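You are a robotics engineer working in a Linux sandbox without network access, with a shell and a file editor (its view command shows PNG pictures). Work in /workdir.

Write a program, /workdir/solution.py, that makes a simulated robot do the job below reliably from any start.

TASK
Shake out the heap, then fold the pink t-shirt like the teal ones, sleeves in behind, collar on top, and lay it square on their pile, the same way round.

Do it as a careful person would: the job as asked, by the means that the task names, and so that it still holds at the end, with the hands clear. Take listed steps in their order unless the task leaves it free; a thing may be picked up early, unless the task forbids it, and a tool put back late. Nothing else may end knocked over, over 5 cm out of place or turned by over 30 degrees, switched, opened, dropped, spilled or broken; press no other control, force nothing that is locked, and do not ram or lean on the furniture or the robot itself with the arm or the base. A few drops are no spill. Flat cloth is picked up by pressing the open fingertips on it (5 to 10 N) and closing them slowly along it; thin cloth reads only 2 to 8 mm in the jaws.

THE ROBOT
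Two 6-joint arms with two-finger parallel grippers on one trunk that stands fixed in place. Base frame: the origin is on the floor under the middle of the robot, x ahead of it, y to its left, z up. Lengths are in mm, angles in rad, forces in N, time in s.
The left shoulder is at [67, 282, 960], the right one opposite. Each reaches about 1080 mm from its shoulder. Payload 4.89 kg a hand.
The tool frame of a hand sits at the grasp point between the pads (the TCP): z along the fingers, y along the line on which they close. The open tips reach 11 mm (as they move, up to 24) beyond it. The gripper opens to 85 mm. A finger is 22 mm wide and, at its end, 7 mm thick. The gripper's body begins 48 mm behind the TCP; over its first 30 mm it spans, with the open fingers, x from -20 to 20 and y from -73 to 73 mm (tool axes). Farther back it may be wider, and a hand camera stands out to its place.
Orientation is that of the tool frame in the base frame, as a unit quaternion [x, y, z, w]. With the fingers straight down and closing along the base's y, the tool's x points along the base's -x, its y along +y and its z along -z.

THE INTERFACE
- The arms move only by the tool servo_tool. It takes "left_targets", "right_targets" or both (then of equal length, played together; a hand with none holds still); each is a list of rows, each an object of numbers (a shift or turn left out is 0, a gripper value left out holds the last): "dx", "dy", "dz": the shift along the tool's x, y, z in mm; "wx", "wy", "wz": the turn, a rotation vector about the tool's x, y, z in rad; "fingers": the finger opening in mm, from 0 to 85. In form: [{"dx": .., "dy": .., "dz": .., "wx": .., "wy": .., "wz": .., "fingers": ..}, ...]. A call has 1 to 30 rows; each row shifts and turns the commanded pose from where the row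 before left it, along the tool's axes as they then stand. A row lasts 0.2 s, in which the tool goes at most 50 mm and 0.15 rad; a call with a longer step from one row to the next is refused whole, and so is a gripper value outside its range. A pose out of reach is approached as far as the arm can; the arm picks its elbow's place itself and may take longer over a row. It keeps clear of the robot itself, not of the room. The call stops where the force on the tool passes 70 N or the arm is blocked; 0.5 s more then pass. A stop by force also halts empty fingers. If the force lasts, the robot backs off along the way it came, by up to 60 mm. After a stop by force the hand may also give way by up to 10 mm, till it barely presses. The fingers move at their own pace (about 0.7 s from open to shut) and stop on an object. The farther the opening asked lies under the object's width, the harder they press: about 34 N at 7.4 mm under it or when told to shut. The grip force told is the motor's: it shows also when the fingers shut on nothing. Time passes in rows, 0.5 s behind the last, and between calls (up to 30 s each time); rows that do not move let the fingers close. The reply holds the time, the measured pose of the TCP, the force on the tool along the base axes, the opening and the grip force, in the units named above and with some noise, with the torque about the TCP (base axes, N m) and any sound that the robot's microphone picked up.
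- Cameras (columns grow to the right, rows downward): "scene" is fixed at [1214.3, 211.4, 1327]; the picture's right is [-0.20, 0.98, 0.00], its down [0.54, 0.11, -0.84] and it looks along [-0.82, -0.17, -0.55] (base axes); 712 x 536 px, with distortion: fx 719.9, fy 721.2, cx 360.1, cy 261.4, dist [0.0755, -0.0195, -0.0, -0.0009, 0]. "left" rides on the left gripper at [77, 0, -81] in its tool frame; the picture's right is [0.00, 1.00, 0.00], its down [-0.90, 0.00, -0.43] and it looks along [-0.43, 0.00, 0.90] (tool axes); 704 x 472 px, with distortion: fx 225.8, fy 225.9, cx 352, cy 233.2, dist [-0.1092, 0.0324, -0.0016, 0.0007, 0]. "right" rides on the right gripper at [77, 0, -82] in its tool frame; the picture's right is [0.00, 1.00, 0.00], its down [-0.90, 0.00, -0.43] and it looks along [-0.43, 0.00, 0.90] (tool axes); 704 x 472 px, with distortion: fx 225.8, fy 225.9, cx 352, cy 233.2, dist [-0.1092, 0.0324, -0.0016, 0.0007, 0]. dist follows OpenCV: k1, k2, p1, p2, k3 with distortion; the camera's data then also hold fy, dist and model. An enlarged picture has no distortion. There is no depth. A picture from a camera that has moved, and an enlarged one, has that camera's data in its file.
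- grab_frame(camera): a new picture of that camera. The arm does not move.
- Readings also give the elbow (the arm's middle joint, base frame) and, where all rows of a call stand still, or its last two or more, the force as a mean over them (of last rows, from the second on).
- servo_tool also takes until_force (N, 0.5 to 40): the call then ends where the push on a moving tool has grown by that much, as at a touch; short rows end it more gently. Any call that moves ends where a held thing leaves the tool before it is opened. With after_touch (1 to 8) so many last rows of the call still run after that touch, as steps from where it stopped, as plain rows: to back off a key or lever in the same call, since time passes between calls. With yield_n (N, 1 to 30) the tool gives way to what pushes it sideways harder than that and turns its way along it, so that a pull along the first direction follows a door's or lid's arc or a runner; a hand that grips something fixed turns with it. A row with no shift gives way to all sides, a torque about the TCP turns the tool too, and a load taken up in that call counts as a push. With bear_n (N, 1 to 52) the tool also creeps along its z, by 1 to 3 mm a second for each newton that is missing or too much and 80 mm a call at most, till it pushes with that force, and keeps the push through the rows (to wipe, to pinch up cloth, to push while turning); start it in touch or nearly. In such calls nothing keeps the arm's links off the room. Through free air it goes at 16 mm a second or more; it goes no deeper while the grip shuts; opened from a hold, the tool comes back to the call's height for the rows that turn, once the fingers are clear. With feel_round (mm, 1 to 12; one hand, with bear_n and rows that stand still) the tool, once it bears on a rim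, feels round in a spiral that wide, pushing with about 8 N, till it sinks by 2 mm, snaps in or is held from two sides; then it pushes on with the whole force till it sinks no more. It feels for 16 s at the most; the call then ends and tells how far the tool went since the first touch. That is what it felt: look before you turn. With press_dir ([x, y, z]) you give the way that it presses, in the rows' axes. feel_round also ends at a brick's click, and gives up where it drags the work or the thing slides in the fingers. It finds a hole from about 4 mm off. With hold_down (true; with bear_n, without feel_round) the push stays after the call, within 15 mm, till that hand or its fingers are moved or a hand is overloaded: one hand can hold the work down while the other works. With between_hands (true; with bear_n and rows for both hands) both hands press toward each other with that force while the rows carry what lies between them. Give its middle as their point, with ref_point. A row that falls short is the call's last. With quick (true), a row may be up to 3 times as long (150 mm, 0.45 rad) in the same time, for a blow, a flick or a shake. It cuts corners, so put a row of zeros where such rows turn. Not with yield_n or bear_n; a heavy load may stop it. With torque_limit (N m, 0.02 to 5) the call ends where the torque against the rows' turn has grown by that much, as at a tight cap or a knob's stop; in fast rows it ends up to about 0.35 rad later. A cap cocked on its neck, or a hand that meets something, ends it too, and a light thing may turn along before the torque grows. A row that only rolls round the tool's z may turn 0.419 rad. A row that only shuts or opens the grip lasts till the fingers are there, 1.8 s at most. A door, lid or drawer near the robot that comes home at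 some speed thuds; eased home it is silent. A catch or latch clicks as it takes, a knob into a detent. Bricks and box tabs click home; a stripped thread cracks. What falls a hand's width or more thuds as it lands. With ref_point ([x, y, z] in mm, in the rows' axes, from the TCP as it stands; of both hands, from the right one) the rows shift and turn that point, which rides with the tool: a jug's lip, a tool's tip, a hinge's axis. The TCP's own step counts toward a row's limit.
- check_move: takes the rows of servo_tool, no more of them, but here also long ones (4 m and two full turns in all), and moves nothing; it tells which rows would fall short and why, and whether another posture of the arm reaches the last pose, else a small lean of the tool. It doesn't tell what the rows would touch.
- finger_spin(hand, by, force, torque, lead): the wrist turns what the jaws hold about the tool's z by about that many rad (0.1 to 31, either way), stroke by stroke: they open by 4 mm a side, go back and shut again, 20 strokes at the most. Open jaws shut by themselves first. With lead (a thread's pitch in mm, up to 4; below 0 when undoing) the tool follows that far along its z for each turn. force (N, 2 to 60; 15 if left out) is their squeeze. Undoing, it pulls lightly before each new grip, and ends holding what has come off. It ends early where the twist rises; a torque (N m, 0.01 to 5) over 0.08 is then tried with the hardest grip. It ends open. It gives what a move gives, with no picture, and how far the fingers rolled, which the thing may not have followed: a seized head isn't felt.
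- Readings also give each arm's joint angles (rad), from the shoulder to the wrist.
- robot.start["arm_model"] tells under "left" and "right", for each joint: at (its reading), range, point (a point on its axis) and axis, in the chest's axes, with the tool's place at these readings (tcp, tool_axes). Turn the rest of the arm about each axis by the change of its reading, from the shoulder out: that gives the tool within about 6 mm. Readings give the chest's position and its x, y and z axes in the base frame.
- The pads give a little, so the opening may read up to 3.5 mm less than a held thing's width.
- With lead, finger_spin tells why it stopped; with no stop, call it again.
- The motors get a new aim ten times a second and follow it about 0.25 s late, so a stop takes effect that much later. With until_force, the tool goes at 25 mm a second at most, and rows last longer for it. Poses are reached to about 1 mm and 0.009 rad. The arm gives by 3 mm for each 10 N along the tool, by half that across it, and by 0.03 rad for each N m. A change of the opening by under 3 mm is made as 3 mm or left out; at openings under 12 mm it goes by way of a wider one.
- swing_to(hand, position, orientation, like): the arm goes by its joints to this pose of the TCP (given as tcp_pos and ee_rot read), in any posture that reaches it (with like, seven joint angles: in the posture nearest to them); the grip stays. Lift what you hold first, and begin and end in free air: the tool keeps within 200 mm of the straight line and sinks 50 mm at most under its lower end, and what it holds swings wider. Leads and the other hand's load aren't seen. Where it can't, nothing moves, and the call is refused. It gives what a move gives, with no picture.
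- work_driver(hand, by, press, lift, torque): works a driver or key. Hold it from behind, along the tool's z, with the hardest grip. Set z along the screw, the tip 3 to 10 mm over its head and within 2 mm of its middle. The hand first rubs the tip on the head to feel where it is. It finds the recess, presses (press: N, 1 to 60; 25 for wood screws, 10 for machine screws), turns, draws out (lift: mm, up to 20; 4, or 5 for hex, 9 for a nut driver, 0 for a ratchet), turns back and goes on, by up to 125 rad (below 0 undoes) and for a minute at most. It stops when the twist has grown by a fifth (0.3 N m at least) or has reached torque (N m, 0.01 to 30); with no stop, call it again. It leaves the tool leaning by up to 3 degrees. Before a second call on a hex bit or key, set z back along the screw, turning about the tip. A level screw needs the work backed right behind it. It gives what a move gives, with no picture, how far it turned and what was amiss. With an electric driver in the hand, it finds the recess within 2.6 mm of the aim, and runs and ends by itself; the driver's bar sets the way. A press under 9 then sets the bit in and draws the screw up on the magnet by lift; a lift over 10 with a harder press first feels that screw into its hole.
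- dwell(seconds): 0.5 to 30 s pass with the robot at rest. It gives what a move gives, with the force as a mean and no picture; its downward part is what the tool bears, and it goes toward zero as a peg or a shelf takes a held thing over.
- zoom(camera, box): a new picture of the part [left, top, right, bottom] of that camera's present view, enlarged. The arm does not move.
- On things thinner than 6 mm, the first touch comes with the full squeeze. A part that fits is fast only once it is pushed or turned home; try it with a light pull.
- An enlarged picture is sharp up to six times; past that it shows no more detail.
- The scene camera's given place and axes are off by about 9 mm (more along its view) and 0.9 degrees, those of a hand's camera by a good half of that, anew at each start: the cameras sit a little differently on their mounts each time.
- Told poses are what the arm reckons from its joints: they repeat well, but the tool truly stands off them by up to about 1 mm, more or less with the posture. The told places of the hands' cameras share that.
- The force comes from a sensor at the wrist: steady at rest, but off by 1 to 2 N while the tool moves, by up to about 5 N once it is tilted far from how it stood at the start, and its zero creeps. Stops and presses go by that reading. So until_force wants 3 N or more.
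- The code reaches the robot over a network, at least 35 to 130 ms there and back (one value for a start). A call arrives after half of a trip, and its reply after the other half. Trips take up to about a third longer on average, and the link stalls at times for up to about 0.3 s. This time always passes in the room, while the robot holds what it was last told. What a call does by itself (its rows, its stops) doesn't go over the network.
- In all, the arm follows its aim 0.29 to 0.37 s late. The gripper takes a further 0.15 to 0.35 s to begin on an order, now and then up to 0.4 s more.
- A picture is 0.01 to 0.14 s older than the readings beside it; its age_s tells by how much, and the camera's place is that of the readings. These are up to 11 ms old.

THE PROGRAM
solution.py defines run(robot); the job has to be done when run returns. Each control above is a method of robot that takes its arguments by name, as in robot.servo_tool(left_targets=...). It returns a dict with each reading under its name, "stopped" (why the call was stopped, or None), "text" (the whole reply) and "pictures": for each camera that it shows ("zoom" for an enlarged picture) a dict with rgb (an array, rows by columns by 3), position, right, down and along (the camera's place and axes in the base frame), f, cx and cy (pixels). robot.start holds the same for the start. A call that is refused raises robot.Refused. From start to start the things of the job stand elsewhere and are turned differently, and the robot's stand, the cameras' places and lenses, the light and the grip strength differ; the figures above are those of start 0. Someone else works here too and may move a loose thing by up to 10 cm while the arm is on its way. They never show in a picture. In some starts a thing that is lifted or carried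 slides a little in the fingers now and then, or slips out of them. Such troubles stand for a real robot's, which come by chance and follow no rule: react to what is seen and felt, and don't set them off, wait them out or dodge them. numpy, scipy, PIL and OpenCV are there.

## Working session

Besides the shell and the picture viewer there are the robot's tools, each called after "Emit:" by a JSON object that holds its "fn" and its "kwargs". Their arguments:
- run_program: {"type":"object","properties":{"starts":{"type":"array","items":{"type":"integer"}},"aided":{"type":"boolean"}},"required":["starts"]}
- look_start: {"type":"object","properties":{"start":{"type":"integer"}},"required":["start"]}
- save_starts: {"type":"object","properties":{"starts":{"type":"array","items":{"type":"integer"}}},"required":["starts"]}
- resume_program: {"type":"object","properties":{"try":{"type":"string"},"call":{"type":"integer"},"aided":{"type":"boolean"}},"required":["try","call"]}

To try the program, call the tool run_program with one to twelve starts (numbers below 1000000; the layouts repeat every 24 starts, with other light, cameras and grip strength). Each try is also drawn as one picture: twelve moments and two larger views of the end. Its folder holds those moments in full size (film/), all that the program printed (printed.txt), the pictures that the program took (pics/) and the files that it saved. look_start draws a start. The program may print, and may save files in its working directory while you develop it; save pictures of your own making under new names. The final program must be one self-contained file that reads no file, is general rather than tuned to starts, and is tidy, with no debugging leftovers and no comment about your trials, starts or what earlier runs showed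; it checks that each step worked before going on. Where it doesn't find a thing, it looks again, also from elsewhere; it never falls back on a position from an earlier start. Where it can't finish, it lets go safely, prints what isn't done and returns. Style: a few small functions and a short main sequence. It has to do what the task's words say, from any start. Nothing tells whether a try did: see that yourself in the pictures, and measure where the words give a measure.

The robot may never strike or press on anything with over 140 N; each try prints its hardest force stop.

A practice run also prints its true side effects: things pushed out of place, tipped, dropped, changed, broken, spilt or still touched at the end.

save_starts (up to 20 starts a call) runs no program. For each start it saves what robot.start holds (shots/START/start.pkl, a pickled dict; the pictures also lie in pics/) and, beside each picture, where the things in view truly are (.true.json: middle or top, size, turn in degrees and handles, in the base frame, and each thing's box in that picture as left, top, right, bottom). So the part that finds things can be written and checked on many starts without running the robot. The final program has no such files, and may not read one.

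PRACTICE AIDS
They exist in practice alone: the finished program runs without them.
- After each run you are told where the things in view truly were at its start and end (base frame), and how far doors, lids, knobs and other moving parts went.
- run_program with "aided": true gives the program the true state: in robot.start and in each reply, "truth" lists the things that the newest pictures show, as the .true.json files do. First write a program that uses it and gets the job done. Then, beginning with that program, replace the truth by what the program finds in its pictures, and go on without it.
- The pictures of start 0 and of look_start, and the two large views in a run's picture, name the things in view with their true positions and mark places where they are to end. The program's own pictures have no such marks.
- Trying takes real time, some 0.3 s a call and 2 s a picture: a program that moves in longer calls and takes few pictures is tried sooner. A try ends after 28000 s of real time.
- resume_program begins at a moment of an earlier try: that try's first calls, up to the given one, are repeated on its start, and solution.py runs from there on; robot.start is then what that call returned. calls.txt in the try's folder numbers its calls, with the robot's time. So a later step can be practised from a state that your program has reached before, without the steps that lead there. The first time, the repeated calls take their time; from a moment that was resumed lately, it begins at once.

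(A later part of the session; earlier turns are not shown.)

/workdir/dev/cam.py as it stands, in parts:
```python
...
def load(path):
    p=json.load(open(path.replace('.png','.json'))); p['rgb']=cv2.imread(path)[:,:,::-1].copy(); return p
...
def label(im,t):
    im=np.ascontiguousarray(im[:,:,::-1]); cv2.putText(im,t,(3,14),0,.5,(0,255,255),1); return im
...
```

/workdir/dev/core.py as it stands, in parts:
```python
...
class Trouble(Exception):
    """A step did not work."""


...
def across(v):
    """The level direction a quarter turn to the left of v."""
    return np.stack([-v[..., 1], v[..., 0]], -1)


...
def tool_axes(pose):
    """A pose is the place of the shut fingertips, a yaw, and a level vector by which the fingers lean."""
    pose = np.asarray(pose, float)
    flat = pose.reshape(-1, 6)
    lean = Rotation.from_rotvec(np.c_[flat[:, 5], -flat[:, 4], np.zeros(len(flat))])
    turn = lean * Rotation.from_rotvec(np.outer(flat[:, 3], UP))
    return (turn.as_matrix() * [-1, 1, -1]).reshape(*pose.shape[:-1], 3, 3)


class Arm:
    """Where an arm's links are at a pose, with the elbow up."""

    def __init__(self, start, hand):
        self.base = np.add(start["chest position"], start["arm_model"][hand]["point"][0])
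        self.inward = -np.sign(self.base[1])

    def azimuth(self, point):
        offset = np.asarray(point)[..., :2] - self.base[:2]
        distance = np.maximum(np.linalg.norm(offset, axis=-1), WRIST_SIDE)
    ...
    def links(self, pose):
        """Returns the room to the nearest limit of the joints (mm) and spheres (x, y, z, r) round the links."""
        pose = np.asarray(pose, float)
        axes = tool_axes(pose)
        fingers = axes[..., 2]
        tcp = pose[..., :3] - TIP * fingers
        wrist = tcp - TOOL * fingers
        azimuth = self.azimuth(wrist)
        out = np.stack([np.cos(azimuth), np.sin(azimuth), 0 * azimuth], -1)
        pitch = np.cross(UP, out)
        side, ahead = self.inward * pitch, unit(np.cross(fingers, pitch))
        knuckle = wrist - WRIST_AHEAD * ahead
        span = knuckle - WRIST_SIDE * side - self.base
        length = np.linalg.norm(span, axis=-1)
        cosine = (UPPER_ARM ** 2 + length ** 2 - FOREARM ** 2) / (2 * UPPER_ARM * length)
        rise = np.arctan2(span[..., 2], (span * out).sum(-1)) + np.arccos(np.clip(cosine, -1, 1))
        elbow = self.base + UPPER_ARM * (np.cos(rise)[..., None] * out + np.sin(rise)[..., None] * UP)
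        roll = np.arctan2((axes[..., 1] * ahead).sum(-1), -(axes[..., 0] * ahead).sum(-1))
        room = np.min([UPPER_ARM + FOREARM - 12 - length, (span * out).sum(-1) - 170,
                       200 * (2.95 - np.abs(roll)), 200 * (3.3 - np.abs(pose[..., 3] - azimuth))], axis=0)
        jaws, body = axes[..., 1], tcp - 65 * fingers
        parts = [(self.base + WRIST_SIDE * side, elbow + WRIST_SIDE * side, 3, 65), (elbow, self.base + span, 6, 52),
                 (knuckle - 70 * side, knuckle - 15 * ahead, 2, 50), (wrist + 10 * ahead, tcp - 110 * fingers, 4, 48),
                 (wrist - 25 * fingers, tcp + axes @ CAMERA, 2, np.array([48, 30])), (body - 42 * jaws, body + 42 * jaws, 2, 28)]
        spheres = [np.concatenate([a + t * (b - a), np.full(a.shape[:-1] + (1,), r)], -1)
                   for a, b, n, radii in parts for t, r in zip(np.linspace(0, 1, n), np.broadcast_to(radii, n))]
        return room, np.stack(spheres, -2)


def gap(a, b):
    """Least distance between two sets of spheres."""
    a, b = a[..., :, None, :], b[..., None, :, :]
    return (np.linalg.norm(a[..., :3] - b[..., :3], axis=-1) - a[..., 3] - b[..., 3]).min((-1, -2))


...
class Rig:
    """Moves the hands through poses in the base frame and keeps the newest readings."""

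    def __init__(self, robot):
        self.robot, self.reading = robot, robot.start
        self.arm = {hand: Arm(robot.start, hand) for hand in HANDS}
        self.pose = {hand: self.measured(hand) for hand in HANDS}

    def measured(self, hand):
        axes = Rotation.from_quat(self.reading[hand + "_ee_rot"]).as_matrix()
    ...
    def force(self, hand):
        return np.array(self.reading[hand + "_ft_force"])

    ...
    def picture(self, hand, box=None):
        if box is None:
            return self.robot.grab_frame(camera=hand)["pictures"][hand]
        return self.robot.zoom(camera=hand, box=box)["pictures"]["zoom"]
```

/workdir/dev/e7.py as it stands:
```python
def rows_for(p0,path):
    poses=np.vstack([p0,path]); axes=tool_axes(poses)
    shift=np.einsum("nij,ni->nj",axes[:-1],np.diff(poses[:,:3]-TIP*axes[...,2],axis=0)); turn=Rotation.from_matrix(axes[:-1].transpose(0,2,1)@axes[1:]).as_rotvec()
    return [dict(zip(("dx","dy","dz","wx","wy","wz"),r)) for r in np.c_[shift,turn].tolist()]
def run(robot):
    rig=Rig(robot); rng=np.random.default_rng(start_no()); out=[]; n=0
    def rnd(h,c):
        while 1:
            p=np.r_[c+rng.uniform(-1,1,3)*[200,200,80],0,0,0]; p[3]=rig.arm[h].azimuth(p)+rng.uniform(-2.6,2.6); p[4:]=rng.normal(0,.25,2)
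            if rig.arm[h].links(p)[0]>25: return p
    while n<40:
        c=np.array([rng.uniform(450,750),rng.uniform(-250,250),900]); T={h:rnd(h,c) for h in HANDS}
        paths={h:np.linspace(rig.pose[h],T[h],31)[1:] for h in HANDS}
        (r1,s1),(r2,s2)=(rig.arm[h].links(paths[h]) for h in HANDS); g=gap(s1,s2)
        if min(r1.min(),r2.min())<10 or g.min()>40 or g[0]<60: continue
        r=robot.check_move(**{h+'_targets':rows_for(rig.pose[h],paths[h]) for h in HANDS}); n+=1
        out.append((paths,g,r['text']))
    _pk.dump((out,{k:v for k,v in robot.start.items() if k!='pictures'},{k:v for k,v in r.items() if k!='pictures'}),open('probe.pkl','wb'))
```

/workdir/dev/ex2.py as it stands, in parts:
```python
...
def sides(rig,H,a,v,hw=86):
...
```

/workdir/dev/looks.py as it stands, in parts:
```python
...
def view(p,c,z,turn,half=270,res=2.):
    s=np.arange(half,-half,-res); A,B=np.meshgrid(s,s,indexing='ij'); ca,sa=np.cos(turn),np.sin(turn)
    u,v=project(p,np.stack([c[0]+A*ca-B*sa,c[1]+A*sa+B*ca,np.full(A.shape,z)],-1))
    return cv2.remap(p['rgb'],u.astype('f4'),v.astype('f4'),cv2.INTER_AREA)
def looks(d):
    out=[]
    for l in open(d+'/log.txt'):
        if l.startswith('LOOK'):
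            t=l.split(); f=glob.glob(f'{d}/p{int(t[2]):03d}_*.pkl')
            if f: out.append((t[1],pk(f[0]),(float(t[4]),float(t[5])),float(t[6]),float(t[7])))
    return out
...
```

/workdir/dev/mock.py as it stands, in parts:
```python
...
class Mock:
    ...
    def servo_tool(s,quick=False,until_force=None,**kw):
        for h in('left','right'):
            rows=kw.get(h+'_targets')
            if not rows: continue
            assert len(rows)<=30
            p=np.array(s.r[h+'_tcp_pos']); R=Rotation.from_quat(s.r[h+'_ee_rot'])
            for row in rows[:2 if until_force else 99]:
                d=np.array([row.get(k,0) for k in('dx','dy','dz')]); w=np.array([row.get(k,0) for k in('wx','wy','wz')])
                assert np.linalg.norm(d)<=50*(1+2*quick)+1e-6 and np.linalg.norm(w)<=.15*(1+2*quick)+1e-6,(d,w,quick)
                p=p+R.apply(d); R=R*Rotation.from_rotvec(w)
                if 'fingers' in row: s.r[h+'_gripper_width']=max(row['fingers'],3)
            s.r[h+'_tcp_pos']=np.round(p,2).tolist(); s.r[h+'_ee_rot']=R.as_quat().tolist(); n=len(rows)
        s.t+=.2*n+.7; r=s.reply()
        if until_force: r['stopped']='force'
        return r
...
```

View /tmp/m.png

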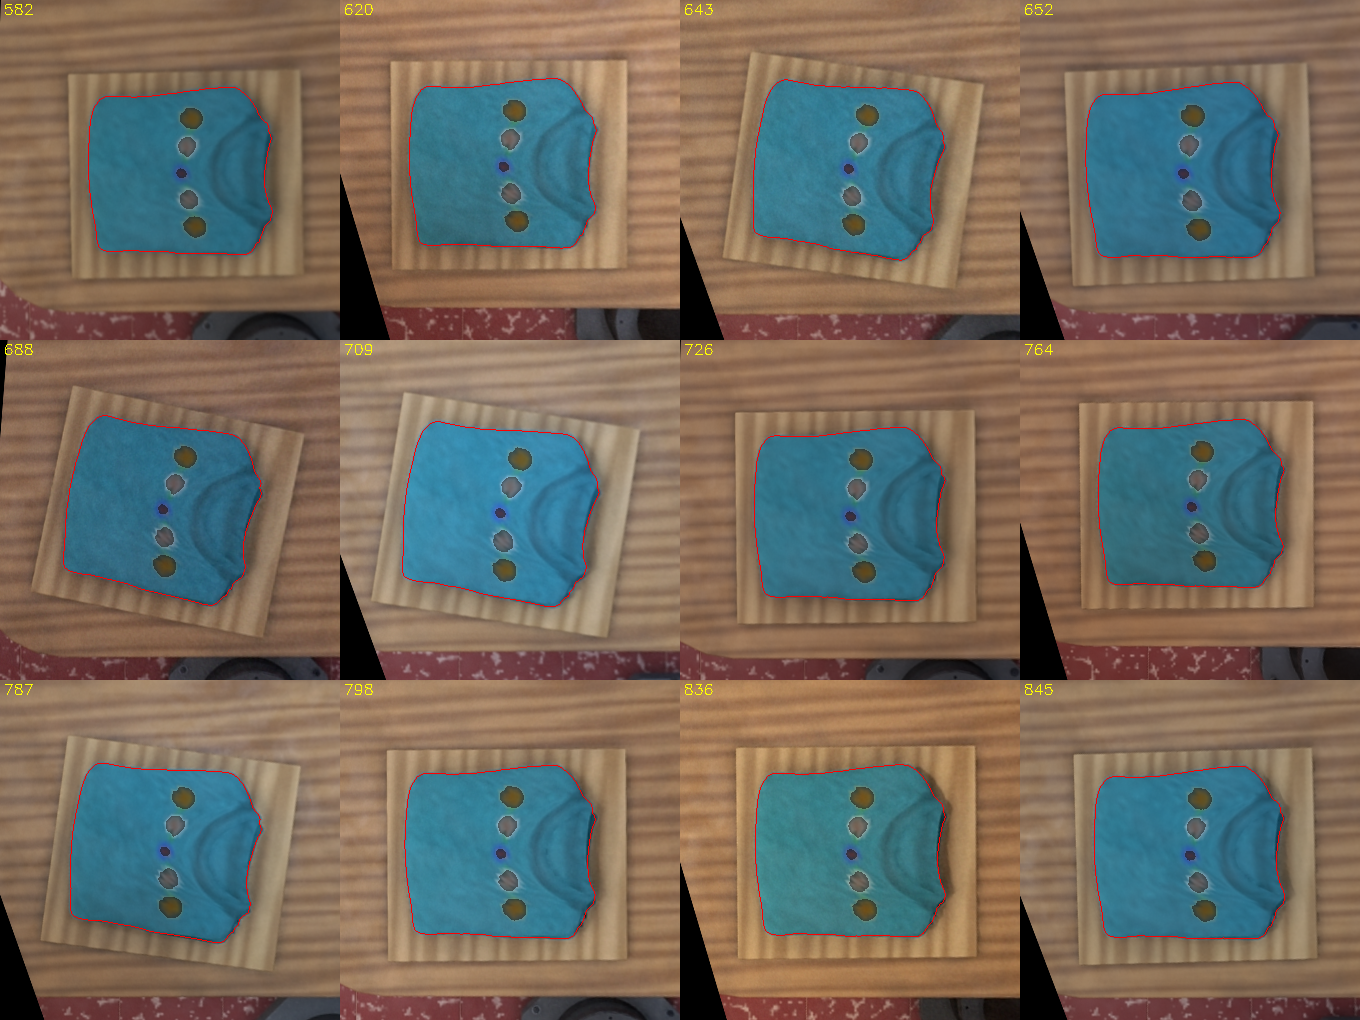

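```bash
mkdir -p /workdir/src && cd /workdir/src && cat > a_core.py <<'E'
"""Shakes out the pink T-shirt, folds it like the teal ones and lays it on their pile.

Lengths are in mm and angles in rad, in the robot's base frame.
"""
import heapq
import itertools

import cv2
import numpy as np
from scipy import ndimage
from scipy.spatial.transform import Rotation

HANDS = ("left", "right")
OTHER = {"left": "right", "right": "left"}
UP = np.array([0.0, 0.0, 1.0])

UPPER_ARM, FOREARM, WRIST_SIDE, WRIST_AHEAD, TOOL = 425.0, 392.0, 134.0, 100.0, 242.0
TIP = 24.5                                  # shut fingertips beyond the TCP
CAMERA = np.array([77.0, 0.0, -81.0])       # in the tool frame
VIEW = [150, 0, 550, 290]                   # the part of a hand's picture that the fingers leave free

HOVER = 130.0                               # empty hands travel this high over the table
HOLDING = 1.0                               # least opening with cloth in the jaws
LENGTH, BODY, SLEEVE = 395.0, 150.0, 235.0  # room that the open shirt needs: length and half widths
BOARD = 40.0                                # room left round the pile for its board


class Trouble(Exception):
    """A step did not work."""


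# ---------------------------------------------------------------- geometry

def norm(v):
    return np.linalg.norm(v, axis=-1)


def unit(v):
    return np.asarray(v, float) / np.maximum(norm(v), 1e-9)[..., None]


def heading(angle):
    return np.stack([np.cos(angle), np.sin(angle)], -1)


def bearing(v):
    return np.arctan2(v[..., 1], v[..., 0])


def across(v):
    """The level direction a quarter turn to the left of v."""
    return np.stack([-v[..., 1], v[..., 0]], -1)


def wrap(angle):
    return (angle + np.pi) % (2 * np.pi) - np.pi


def midway(values):
    return (values.min(0) + values.max(0)) / 2


class Frame:
    """Level coordinates: along a bearing from an origin, and aside to its left."""

    def __init__(self, origin, angle):
        self.origin, self.angle = np.asarray(origin, float), float(angle)
        self.axes = np.array([heading(angle), across(heading(angle))])

    def at(self, along, aside=0.0):
        return self.origin + np.stack(np.broadcast_arrays(along, aside), -1) @ self.axes

    def of(self, points):
        return (points - self.origin) @ self.axes.T


# ---------------------------------------------------------------- arms

def tool_axes(pose):
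    """A pose is the place of the shut fingertips, a yaw, and a level vector by which the fingers lean."""
    pose = np.asarray(pose, float)
    flat = pose.reshape(-1, 6)
    lean = Rotation.from_rotvec(np.c_[flat[:, 5], -flat[:, 4], np.zeros(len(flat))])
    turn = lean * Rotation.from_rotvec(np.outer(flat[:, 3], UP))
    return (turn.as_matrix() * [-1, 1, -1]).reshape(*pose.shape[:-1], 3, 3)


def moved(pose, level=(0, 0), up=0.0, lean=(0, 0)):
    return pose + np.r_[level, up, 0, lean]


class Arm:
    """Where an arm's links are at a pose, with the elbow up."""

    def __init__(self, start, hand):
        self.base = np.add(start["chest position"], start["arm_model"][hand]["point"][0])
        self.inward = -np.sign(self.base[1])

    def distance(self, point):
        return norm(point[..., :2] - self.base[:2])

    def azimuth(self, point):
        side = np.arcsin(WRIST_SIDE / np.maximum(self.distance(point), WRIST_SIDE))
        return bearing(point[..., :2] - self.base[:2]) - self.inward * side

    def upright(self, place, height):
        return np.r_[place, height, self.azimuth(place), 0, 0]

    def swing(self, a, b, count):
        """Poses from a to b, round the arm's base."""
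        poses = np.linspace(a, b, count)
        offsets = np.array([a[:2], b[:2]]) - self.base[:2]
        radii, angles = np.linspace(*norm(offsets), count), np.linspace(*bearing(offsets), count)
        poses[:, :2] = self.base[:2] + radii[:, None] * heading(angles)
        return poses

    def links(self, pose):
        """Returns the room to the nearest limit of the joints (mm) and spheres (x, y, z, r) round the links."""
        axes = tool_axes(pose)
        fingers = axes[..., 2]
        tcp = pose[..., :3] - TIP * fingers
        wrist = tcp - TOOL * fingers
        azimuth = self.azimuth(wrist)
        out = np.stack([np.cos(azimuth), np.sin(azimuth), 0 * azimuth], -1)
        pitch = np.cross(UP, out)
        side, ahead = self.inward * pitch, unit(np.cross(fingers, pitch))
        knuckle = wrist - WRIST_AHEAD * ahead
        span = knuckle - WRIST_SIDE * side - self.base
        cosine = (UPPER_ARM ** 2 + norm(span) ** 2 - FOREARM ** 2) / (2 * UPPER_ARM * norm(span))
        rise = np.arctan2(span[..., 2], (span * out).sum(-1)) + np.arccos(np.clip(cosine, -1, 1))
        elbow = self.base + UPPER_ARM * (np.cos(rise)[..., None] * out + np.sin(rise)[..., None] * UP)
        roll = np.arctan2((axes[..., 1] * ahead).sum(-1), -(axes[..., 0] * ahead).sum(-1))
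        room = np.min([UPPER_ARM + FOREARM - 12 - norm(span), (span * out).sum(-1) - 170,
                       200 * (2.95 - np.abs(roll)), 200 * (3.3 - np.abs(pose[..., 3] - azimuth))], axis=0)
        jaws, body = axes[..., 1], tcp - 65 * fingers
        parts = [(self.base + WRIST_SIDE * side, elbow + WRIST_SIDE * side, 5, 65),
                 (elbow, self.base + span, 6, 52),
                 (knuckle - 70 * side, knuckle - 15 * ahead, 2, 50),
                 (wrist + 10 * ahead, tcp - 110 * fingers, 4, 48),
                 (wrist - 25 * fingers, tcp + axes @ CAMERA, 2, np.array([48, 30])),
                 (body - 42 * jaws, body + 42 * jaws, 2, 28)]
        spheres = [np.concatenate([a + t * (b - a), np.full(a.shape[:-1] + (1,), r)], -1)
                   for a, b, n, radii in parts for t, r in zip(np.linspace(0, 1, n), np.broadcast_to(radii, n))]
        return room, np.stack(spheres, -2)


def gap(a, b):
    """Least distance between two sets of spheres."""
    p, q = a[..., :3], b[..., :3]
    squares = (p * p).sum(-1)[..., :, None] + (q * q).sum(-1)[..., None, :] - 2 * p @ q.swapaxes(-1, -2)
    return (np.sqrt(np.abs(squares)) - a[..., :, None, 3] - b[..., None, :, 3]).min((-1, -2))


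class Rig:
    """Moves the hands through poses in the base frame and keeps the newest readings."""

    def __init__(self, robot):
        self.robot, self.reading = robot, robot.start
        self.arm = {hand: Arm(robot.start, hand) for hand in HANDS}
        self.pose = {hand: self.measured(hand) for hand in HANDS}

    def measured(self, hand):
        axes = Rotation.from_quat(self.reading[hand + "_ee_rot"]).as_matrix()
        tcp, fingers = np.array(self.reading[hand + "_tcp_pos"]), axes[:, 2]
        pose = np.r_[tcp + TIP * fingers, 0.0, unit(fingers[:2]) * np.arccos(np.clip(-fingers[2], -1, 1))]
        upright = tool_axes(pose).T @ axes
        azimuth = self.arm[hand].azimuth(tcp - TOOL * fingers)
        pose[3] = azimuth + wrap(-np.arctan2(upright[1, 0], upright[0, 0]) - azimuth)
        return pose

    def holds(self, hand):
        return self.reading[hand + "_gripper_width"] >= HOLDING

    def push(self, hand):
        return self.reading[hand + "_ft_force"][2]

    def paths(self, ways, step, turn=0.14):
        """Equally many poses for each hand, from where it is through its waypoints, in short enough steps."""
        ways = {hand: np.vstack([self.pose[hand], way]) for hand, way in ways.items()}
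        legs = np.array([np.diff(way, axis=0) for way in ways.values()])
        rows = np.maximum((norm(legs[..., :3]) + TIP * norm(legs[..., 4:])) / step, norm(legs[..., 3:]) / turn)
        counts = np.ceil(rows.max(0) + 1e-6).astype(int)
        return {hand: np.vstack([np.linspace(a, b, n + 1)[1:] for a, b, n in zip(way, way[1:], counts)])
                for hand, way in ways.items()}

    def play(self, paths, fingers=None, **options):
        """Plays equally long lists of poses, one row each. Tells whether the hands got to their ends."""
        rows = {}
        for hand, path in paths.items():
            poses = np.vstack([self.pose[hand], path])
            axes = tool_axes(poses)
            shift = np.einsum("nij,ni->nj", axes[:-1], np.diff(poses[:, :3] - TIP * axes[..., 2], axis=0))
            turn = Rotation.from_matrix(axes[:-1].transpose(0, 2, 1) @ axes[1:]).as_rotvec()
            grip = {} if fingers is None else {"fingers": float(fingers)}
            rows[hand] = [dict(zip(("dx", "dy", "dz", "wx", "wy", "wz"), row), **grip)
                          for row in np.c_[shift, turn].tolist()]
        for first in range(0, len(path), 30):
            targets = {hand + "_targets": rows[hand][first:first + 30] for hand in rows}
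            self.reading = self.robot.servo_tool(**targets, **options)
            aims = {hand: np.array(path[first:first + 30][-1]) for hand, path in paths.items()}
            now = {hand: self.measured(hand) for hand in paths}
            if self.reading["stopped"] or any(norm(now[hand][:3] - aims[hand][:3]) > 12 for hand in paths):
                self.pose.update(now)
                return False
            self.pose.update(aims)
        return True

    def go(self, ways, step=45.0, **options):
        return self.play(self.paths(ways, step), **options)

    def dash(self, ways, **options):
        return self.play(self.paths(ways, 140.0, 0.42), quick=True, **options)
E
cat > b_plan.py <<'E'


# ---------------------------------------------------------------- choosing postures and routes

TILTS = [(0, 0)] + [(tilt, side) for tilt in (0.2, 0.4, 0.6, 0.8, 1.0) for side in range(12)]
LEANS = np.array([tilt * heading(side * np.pi / 6) for tilt, side in TILTS])     # ahead and left of the yaw
LEVEL = np.array([side % 6 == 0 and tilt < 0.9 for tilt, side in TILTS])         # both fingertips equally high
BENDS = np.square(LEANS[:, None] - LEANS).sum(-1)
OUT_OF_REACH = 100.0                                                             # cost of a way that can't be gone


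def shortfall(margin):
    """Cost of a margin in mm: none from 30 mm on, prohibitive under zero."""
    return np.square(np.maximum(30 - margin, 0) / 30) + np.where(margin < 0, OUT_OF_REACH, 0)


def cheapest(costs):
    """The run of leans, one for each stop, with the least cost. The lean stays while a hand picks up or lets go."""
    total, back = costs[0], []
    for index, cost in enumerate(costs[1:], 1):
        options = total + (2 if 2 < index < len(costs) - 1 else 1e4) * BENDS
        back.append(options.argmin(1))
        total = options.min(1) + cost
    run = [total.argmin()]
    for choice in back[::-1]:
        run.append(choice[run[-1]])
    return total.min(), np.array(run[::-1])


class Way:
    """One hand's stops (x, y, z, yaw) with every lean that it might take at them.

    They are: above the cloth, on it open, on it shut, those of the carry, and above the last of these.
    """

    def __init__(self, arm, stops, floor, penalty):
        ahead = heading(stops[:, 3:])
        leans = LEANS[:, :1] * ahead + LEANS[:, 1:] * across(ahead)
        self.poses = np.concatenate([stops[:, None].repeat(len(LEANS), 1), leans], -1)
        room, self.spheres = arm.links(self.poses)
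        clearance = (self.spheres[..., 2] - self.spheres[..., 3] - floor(self.spheres[..., :2])).min(-1)
        self.costs = 0.6 * np.square(LEANS).sum(-1) + shortfall(room) + shortfall(2 * clearance - 10)
        self.costs[1] = np.where(LEVEL, self.costs[1] + penalty, np.inf)
        self.cost, self.run = cheapest(self.costs)

    def chosen(self, values, run):
        return values[np.arange(len(values)), run]

    def beside(self, other, other_run):
        """The cost of both ways and this one's leans, given the other's."""
        distance = gap(self.spheres, other.chosen(other.spheres, other_run)[:, None])
        cost, run = cheapest(self.costs + shortfall(distance))
        return cost + other.chosen(other.costs, other_run).sum(), run


def postures(ways):
    """The cost and the poses of the best of the ways that are offered for one hand or for each of two."""
    best = np.inf, ()
    for choice in sorted(itertools.product(*ways), key=lambda choice: sum(way.cost for way in choice))[:8]:
        cost, runs = sum(way.cost for way in choice), [way.run for way in choice]
        if cost >= best[0]:
            break
        if len(choice) == 2:
            for turn in (0, 1, 0):
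                cost, runs[turn] = choice[turn].beside(choice[1 - turn], runs[1 - turn])
        if cost < best[0]:
            best = cost, [way.chosen(way.poses, run) for way, run in zip(choice, runs)]
    return best


def detours(arm, pose):
    """Poses drawn back, swung outward or raised from a given one."""
    offset = pose[:2] - arm.base[:2]
    for back, outward, up in ((220, 0, 40), (0, 0.4, 0), (250, 0.6, 120), (60, 0, 220)):
        place = arm.base[:2] + max(norm(offset) - back, 430) * heading(bearing(offset) - arm.inward * outward)
        upright = arm.upright(place, pose[2] + up)
        upright[3] += np.clip(pose[3] - arm.azimuth(pose), -2.4, 2.4)
        yield upright if back else np.r_[upright[:4], Frame((0, 0), -arm.inward * outward).at(*pose[4:])]


def route(arms, starts, goals, margin):
    """The quickest list of poses for both hands by which they get to their goals and keep clear of each other."""
    nodes = [np.array([starts[hand], goals[hand], *detours(arms[hand], starts[hand]),
                       *detours(arms[hand], goals[hand])]) for hand in HANDS]
    rows = [np.maximum(norm(n[:, None, :3] - n[:, :3]) / 130, norm(n[:, None, 3:] - n[:, 3:]) / 0.4) for n in nodes]
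    links = [arms[hand].links(np.array([[arms[hand].swing(a, b, 25) for b in own] for a in own]))
             for hand, own in zip(HANDS, nodes)]
    (left_room, left), (right_room, right) = links
    least_gap = min(margin, *(gap(left[i, i, 0], right[i, i, 0]) - 2 for i in (0, 1)))
    usable = [room.min(-1) > min(0, room[0, 0, 0], room[1, 1, 0]) - 4 for room in (left_room, right_room)]
    queue, done = [(0.0, 0.0, [(0, 0)])], set()
    while queue:
        _, cost, steps = heapq.heappop(queue)
        (i, j), (before_i, before_j) = steps[-1], steps[-2:][0]
        if (i, j) in done or gap(left[before_i, i], right[before_j, j]).min() < least_gap:
            continue
        if (i, j) == (1, 1):
            return [{"left": nodes[0][i], "right": nodes[1][j]} for i, j in steps]
        done.add((i, j))
        for k, m in itertools.product(np.flatnonzero(usable[0][i]), np.flatnonzero(usable[1][j])):
            total = cost + 2 + max(rows[0][i, k], rows[1][j, m]) + 0.2 * (rows[0][i, k] + rows[1][j, m])
            heapq.heappush(queue, (total + max(rows[0][k, 1], rows[1][m, 1]), total, steps + [(k, m)]))
    raise Trouble("the arms find no way round each other")
E
cat > c_see.py <<'E'


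# ---------------------------------------------------------------- seeing

def project(picture, points):
    """Pixel columns and rows of points in the base frame; -1 for those far out of view."""
    offset = np.asarray(points, np.float32) - np.float32(picture["position"])
    depth = np.maximum(offset @ np.float32(picture["along"]), 1e-3)
    x, y = (np.clip(offset @ np.float32(picture[axis]) / depth, -3, 3) for axis in ("right", "down"))
    k1, k2, p1, p2, k3 = (float(k) for k in picture.get("dist", np.zeros(5)))
    r2 = x * x + y * y
    gain = 1 + r2 * (k1 + r2 * (k2 + r2 * k3))
    column = picture["cx"] + picture["f"] * (x * gain + 2 * p1 * x * y + p2 * (r2 + 2 * x * x))
    row = picture["cy"] + picture.get("fy", picture["f"]) * (y * gain + 2 * p2 * x * y + p1 * (r2 + 2 * y * y))
    return np.where(r2 < 6, column, -1).astype(np.float32), np.where(r2 < 6, row, -1).astype(np.float32)


class TopView:
    """A picture redrawn as seen from straight above on a level plane, with masks of its colours."""

    def __init__(self, picture, middle, height, half=360.0, cell=1.5):
        self.origin, self.cell = np.asarray(middle, float) - half, cell
        steps = np.arange(0, 2 * half, cell)
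        self.places = np.stack(np.meshgrid(steps, steps), -1) + self.origin
        points = np.concatenate([self.places, np.full(self.places.shape[:2] + (1,), height)], -1)
        rgb = cv2.remap(np.ascontiguousarray(picture["rgb"]), *project(picture, points), cv2.INTER_LINEAR)
        self.seen = rgb.any(-1)
        smooth = cv2.GaussianBlur(rgb, (0, 0), 0.8).astype(np.float32)
        self.hsv = cv2.cvtColor(smooth, cv2.COLOR_RGB2HSV)
        woody = self.coloured(10, 50, 0.15, 70)
        if woody.mean() > 0.005:            # the table top tells the light's colour and strength
            smooth *= np.float32([180, 142, 114]) / np.median(smooth[woody], axis=0)
            self.hsv = cv2.cvtColor(smooth, cv2.COLOR_RGB2HSV)
        self.masks = {"wood": self.coloured(10, 50, 0.18, 80), "teal": self.coloured(165, 212, 0.3, 50),
                      "pink": self.coloured(290, 345, 0.3, 25)}

    def coloured(self, low, high, least_saturation, least_value):
        hue, saturation, value = cv2.split(self.hsv)
        return (hue > low) & (hue < high) & (saturation > least_saturation) & (value > least_value)

    def disc(self, radius):
        return cv2.getStructuringElement(cv2.MORPH_ELLIPSE, (2 * int(radius / self.cell) + 1,) * 2)

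    def shrunk(self, mask, by):
        return cv2.erode(mask.astype(np.uint8), self.disc(by), borderValue=0) > 0

    def blob(self, mask, grain=4.0):
        """The largest patch of a mask, without specks and holes."""
        labels, count = ndimage.label(cv2.morphologyEx(mask.astype(np.uint8), cv2.MORPH_OPEN, self.disc(grain)))
        if not count:
            return mask & False
        return ndimage.binary_fill_holes(labels == 1 + np.argmax(np.bincount(labels.ravel())[1:]))

    def outline(self, mask):
        contours = cv2.findContours(mask.astype(np.uint8), cv2.RETR_EXTERNAL, cv2.CHAIN_APPROX_NONE)[0]
        return max(contours, key=len)[:, 0] * self.cell + self.origin


class Patch:
    """The largest thing of one colour in a view."""

    def __init__(self, view, colour, where=True):
        mask = view.blob(view.masks[colour] & where)
        self.points, self.area = view.places[mask], mask.sum() * view.cell ** 2
        if self.area < 5000:
            raise Trouble(f"nothing {colour} is in view")
        self.middle, self.outline = self.points.mean(0), view.outline(mask)
        self.whole = not (mask & ~view.shrunk(view.seen, 5)).any()
        self.print = view.places[view.shrunk(mask, 8) & view.shrunk(~view.masks[colour], 2)]
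        self.shows_print = len(self.print) * view.cell ** 2 > 200

    def box(self, near):
        """The frame in the middle of the least rectangle round it, at about a given bearing, and its half sides."""
        frames = [Frame((0, 0), near + turn) for turn in np.radians(np.arange(-45, 45, 0.5))]
        frame = min(frames, key=lambda frame: np.ptp(frame.of(self.outline), axis=0).prod())
        local = frame.of(self.outline)
        return Frame(frame.at(*midway(local)), frame.angle), np.ptp(local, axis=0) / 2

    def folded_box(self):
        """The box of a folded shirt, heading away from the collar: the sloping shoulders leave that end emptiest."""
        def filled(frame, half):
            return (frame.of(self.points)[:, 0] < 25 - half[0]).sum() / half[1]
        first = self.box(0.0)[0].angle
        return min((self.box(first + quarter * np.pi / 2) for quarter in range(4)), key=lambda box: filled(*box))


def sighting(pictures):
    """The level at which the pictures agree best on the pink and the teal, and where these are at that level."""
    best = 0.0, None
    for level in range(550, 1000, 15):
        views = [TopView(picture, (750, 100), level, half=850, cell=9) for picture in pictures]
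        seen, score, places = sum(view.seen * 1 for view in views), 0.0, []
        for colour in ("pink", "teal"):
            votes = sum(view.masks[colour] * 1 for view in views)
            mask = views[0].blob(votes >= 2, 18)
            if mask.sum() * views[0].cell ** 2 > 8000:
                places.append(np.average(views[0].places[mask], axis=0, weights=votes[mask]))
                near = norm(views[0].places - places[-1]) < 300
                score += (votes * (votes - 1))[mask].sum() / (votes * (seen - 1))[near].sum()
        if len(places) == 2 and score > best[0]:
            best = score, (level, *places)
    return best[1]
E
```

```text
(no output)
```

```bash
cd /workdir; cat > /tmp/t3.py <<'E'
import sys,pickle,time,glob; sys.path.insert(0,'/workdir/dev')
from looks import *
for f in ('a_core','c_see'): exec(open(f'/workdir/src/{f}.py').read())
L=pickle.load(open('dev/layouts.pkl','rb'))
for n in (7,8,9):
  for d in runs(n):
    k=int(d.split('start')[1]); t=L[k%24]['table']; T=Frame(t[:2],t[2]); out=[]
    for tag,p,c,z,turn in looks(d):
        if tag not in('heap','flat','strip'): continue
        v=TopView(p,c,742); loc=T.of(v.places); on=loc.min(-1)>25; off=(loc.min(-1)<-70)&v.seen&v.coloured(270,361,.25,25)
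        m=v.shrunk(v.blob(v.masks['pink']&on),3)
        if not m.any() or not off.any(): continue
        h,s,val=cv2.split(v.hsv)
        out.append(f"{tag[0]}: pink h{np.int32(np.percentile(h[m],[1,50,99]))} v{np.int32(np.percentile(val[m],[1,50]))} floor h{np.int32(np.percentile(h[off],[5,50]))} v{np.int32(np.percentile(val[off],[50,95]))} {100*(v.masks['pink']&off).sum()/off.sum():.0f}%")
    if out: print(k,' | '.join(out[:2]))
E
python3 /tmp/t3.py
```

```text
Traceback (most recent call last):
  File "/tmp/t3.py", line 8, in <module>
    for tag,p,c,z,turn in looks(d):
                          ~~~~~^^^
  File "/workdir/dev/looks.py", line 12, in looks
    if f: out.append((t[1],pk(f[0]),(float(t[4]),float(t[5])),float(t[6]),float(t[7])))
                                           ~^^^
IndexError: list index out of range
```

```bash
cd /workdir; sed -i 's/for n in (7,8,9)/for n in (8,9)/' /tmp/t3.py; python3 /tmp/t3.py
```

```text
294 h: pink h[323 327 335] v[117 203] floor h[347 351] v[128 157] 1% | f: pink h[324 326 331] v[169 221] floor h[348 353] v[110 138] 2%
332 h: pink h[321 329 336] v[119 192] floor h[347 351] v[121 146] 0% | f: pink h[324 326 334] v[154 213] floor h[347 353] v[105 131] 3%
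342 h: pink h[322 326 335] v[117 200] floor h[345 351] v[120 146] 2% | f: pink h[323 325 331] v[176 221] floor h[344 352] v[104 131] 3%
379 h: pink h[323 328 340] v[101 197] floor h[349 353] v[105 134] 1% | f: pink h[324 326 333] v[162 223] floor h[348 352] v[105 134] 2%
390 h: pink h[322 332 341] v[ 94 194] floor h[339 346] v[129 160] 28% | f: pink h[327 331 338] v[166 207] floor h[342 352] v[ 82 122] 8%
425 h: pink h[322 329 342] v[114 197] floor h[346 351] v[112 141] 1% | f: pink h[325 327 336] v[162 218] floor h[346 352] v[108 138] 2%
438 h: pink h[320 332 343] v[100 197] floor h[341 348] v[113 136] 13% | f: pink h[322 328 339] v[111 205] floor h[342 351] v[ 90 121] 7%
475 h: pink h[326 331 339] v[106 187] floor h[347 353] v[ 97 149] 2% | f: pink h[326 329 337] v[142 204] floor h[348 353] v[ 94 141] 2%
486 h: pink h[318 327 333] v[116 197] floor h[345 351] v[107 155] 2% | f: pink h[324 327 332] v[175 211] floor h[336 350] v[105 126] 14%
524 h: pink h[322 328 342] v[ 94 199] floor h[348 352] v[108 141] 1% | f: pink h[324 326 332] v[162 224] floor h[347 352] v[102 135] 1%
534 h: pink h[319 327 339] v[114 198] floor h[343 350] v[113 140] 5% | f: pink h[324 326 333] v[171 218] floor h[347 352] v[ 91 119] 2%
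569 h: pink h[319 329 335] v[ 85 199] floor h[343 351] v[ 90 119] 5% | f: pink h[325 327 332] v[177 213] floor h[344 352] v[ 97 122] 4%
582 h: pink h[315 328 337] v[102 196] floor h[343 350] v[109 149] 4%
620 h: pink h[322 326 336] v[122 201] floor h[346 350] v[119 144] 1% | f: pink h[323 325 331] v[165 219] floor h[345 353] v[ 89 126] 3%
643 h: pink h[319 327 335] v[120 198] floor h[346 352] v[116 151] 1% | f: pink h[323 325 330] v[178 221] floor h[342 350] v[110 134] 6%
652 h: pink h[316 329 336] v[ 99 188] floor h[347 352] v[117 164] 1% | f: pink h[325 327 334] v[169 211] floor h[341 350] v[107 129] 8%
688 h: pink h[316 329 340] v[103 194] floor h[343 350] v[110 135] 6% | f: pink h[324 327 333] v[146 214] floor h[344 350] v[111 137] 5%
709 h: pink h[321 329 337] v[108 194] floor h[347 353] v[103 129] 3%
726 h: pink h[320 328 337] v[105 200] floor h[346 352] v[114 146] 1%
764 h: pink h[320 330 337] v[121 196] floor h[346 350] v[112 136] 1% | f: pink h[325 327 335] v[165 211] floor h[348 355] v[ 93 120] 2%
787 h: pink h[326 330 340] v[105 192] floor h[348 351] v[125 150] 0% | f: pink h[325 327 334] v[153 216] floor h[346 352] v[103 135] 2%
798 h: pink h[320 329 334] v[ 96 196] floor h[347 352] v[104 156] 0%
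836 h: pink h[319 328 338] v[ 81 197] floor h[342 349] v[109 168] 8% | f: pink h[325 328 335] v[159 213] floor h[345 354] v[100 126] 2%
845 h: pink h[319 328 336] v[106 197] floor h[344 351] v[103 128] 4% | f: pink h[324 326 332] v[125 212] floor h[345 351] v[103 127] 3%
```

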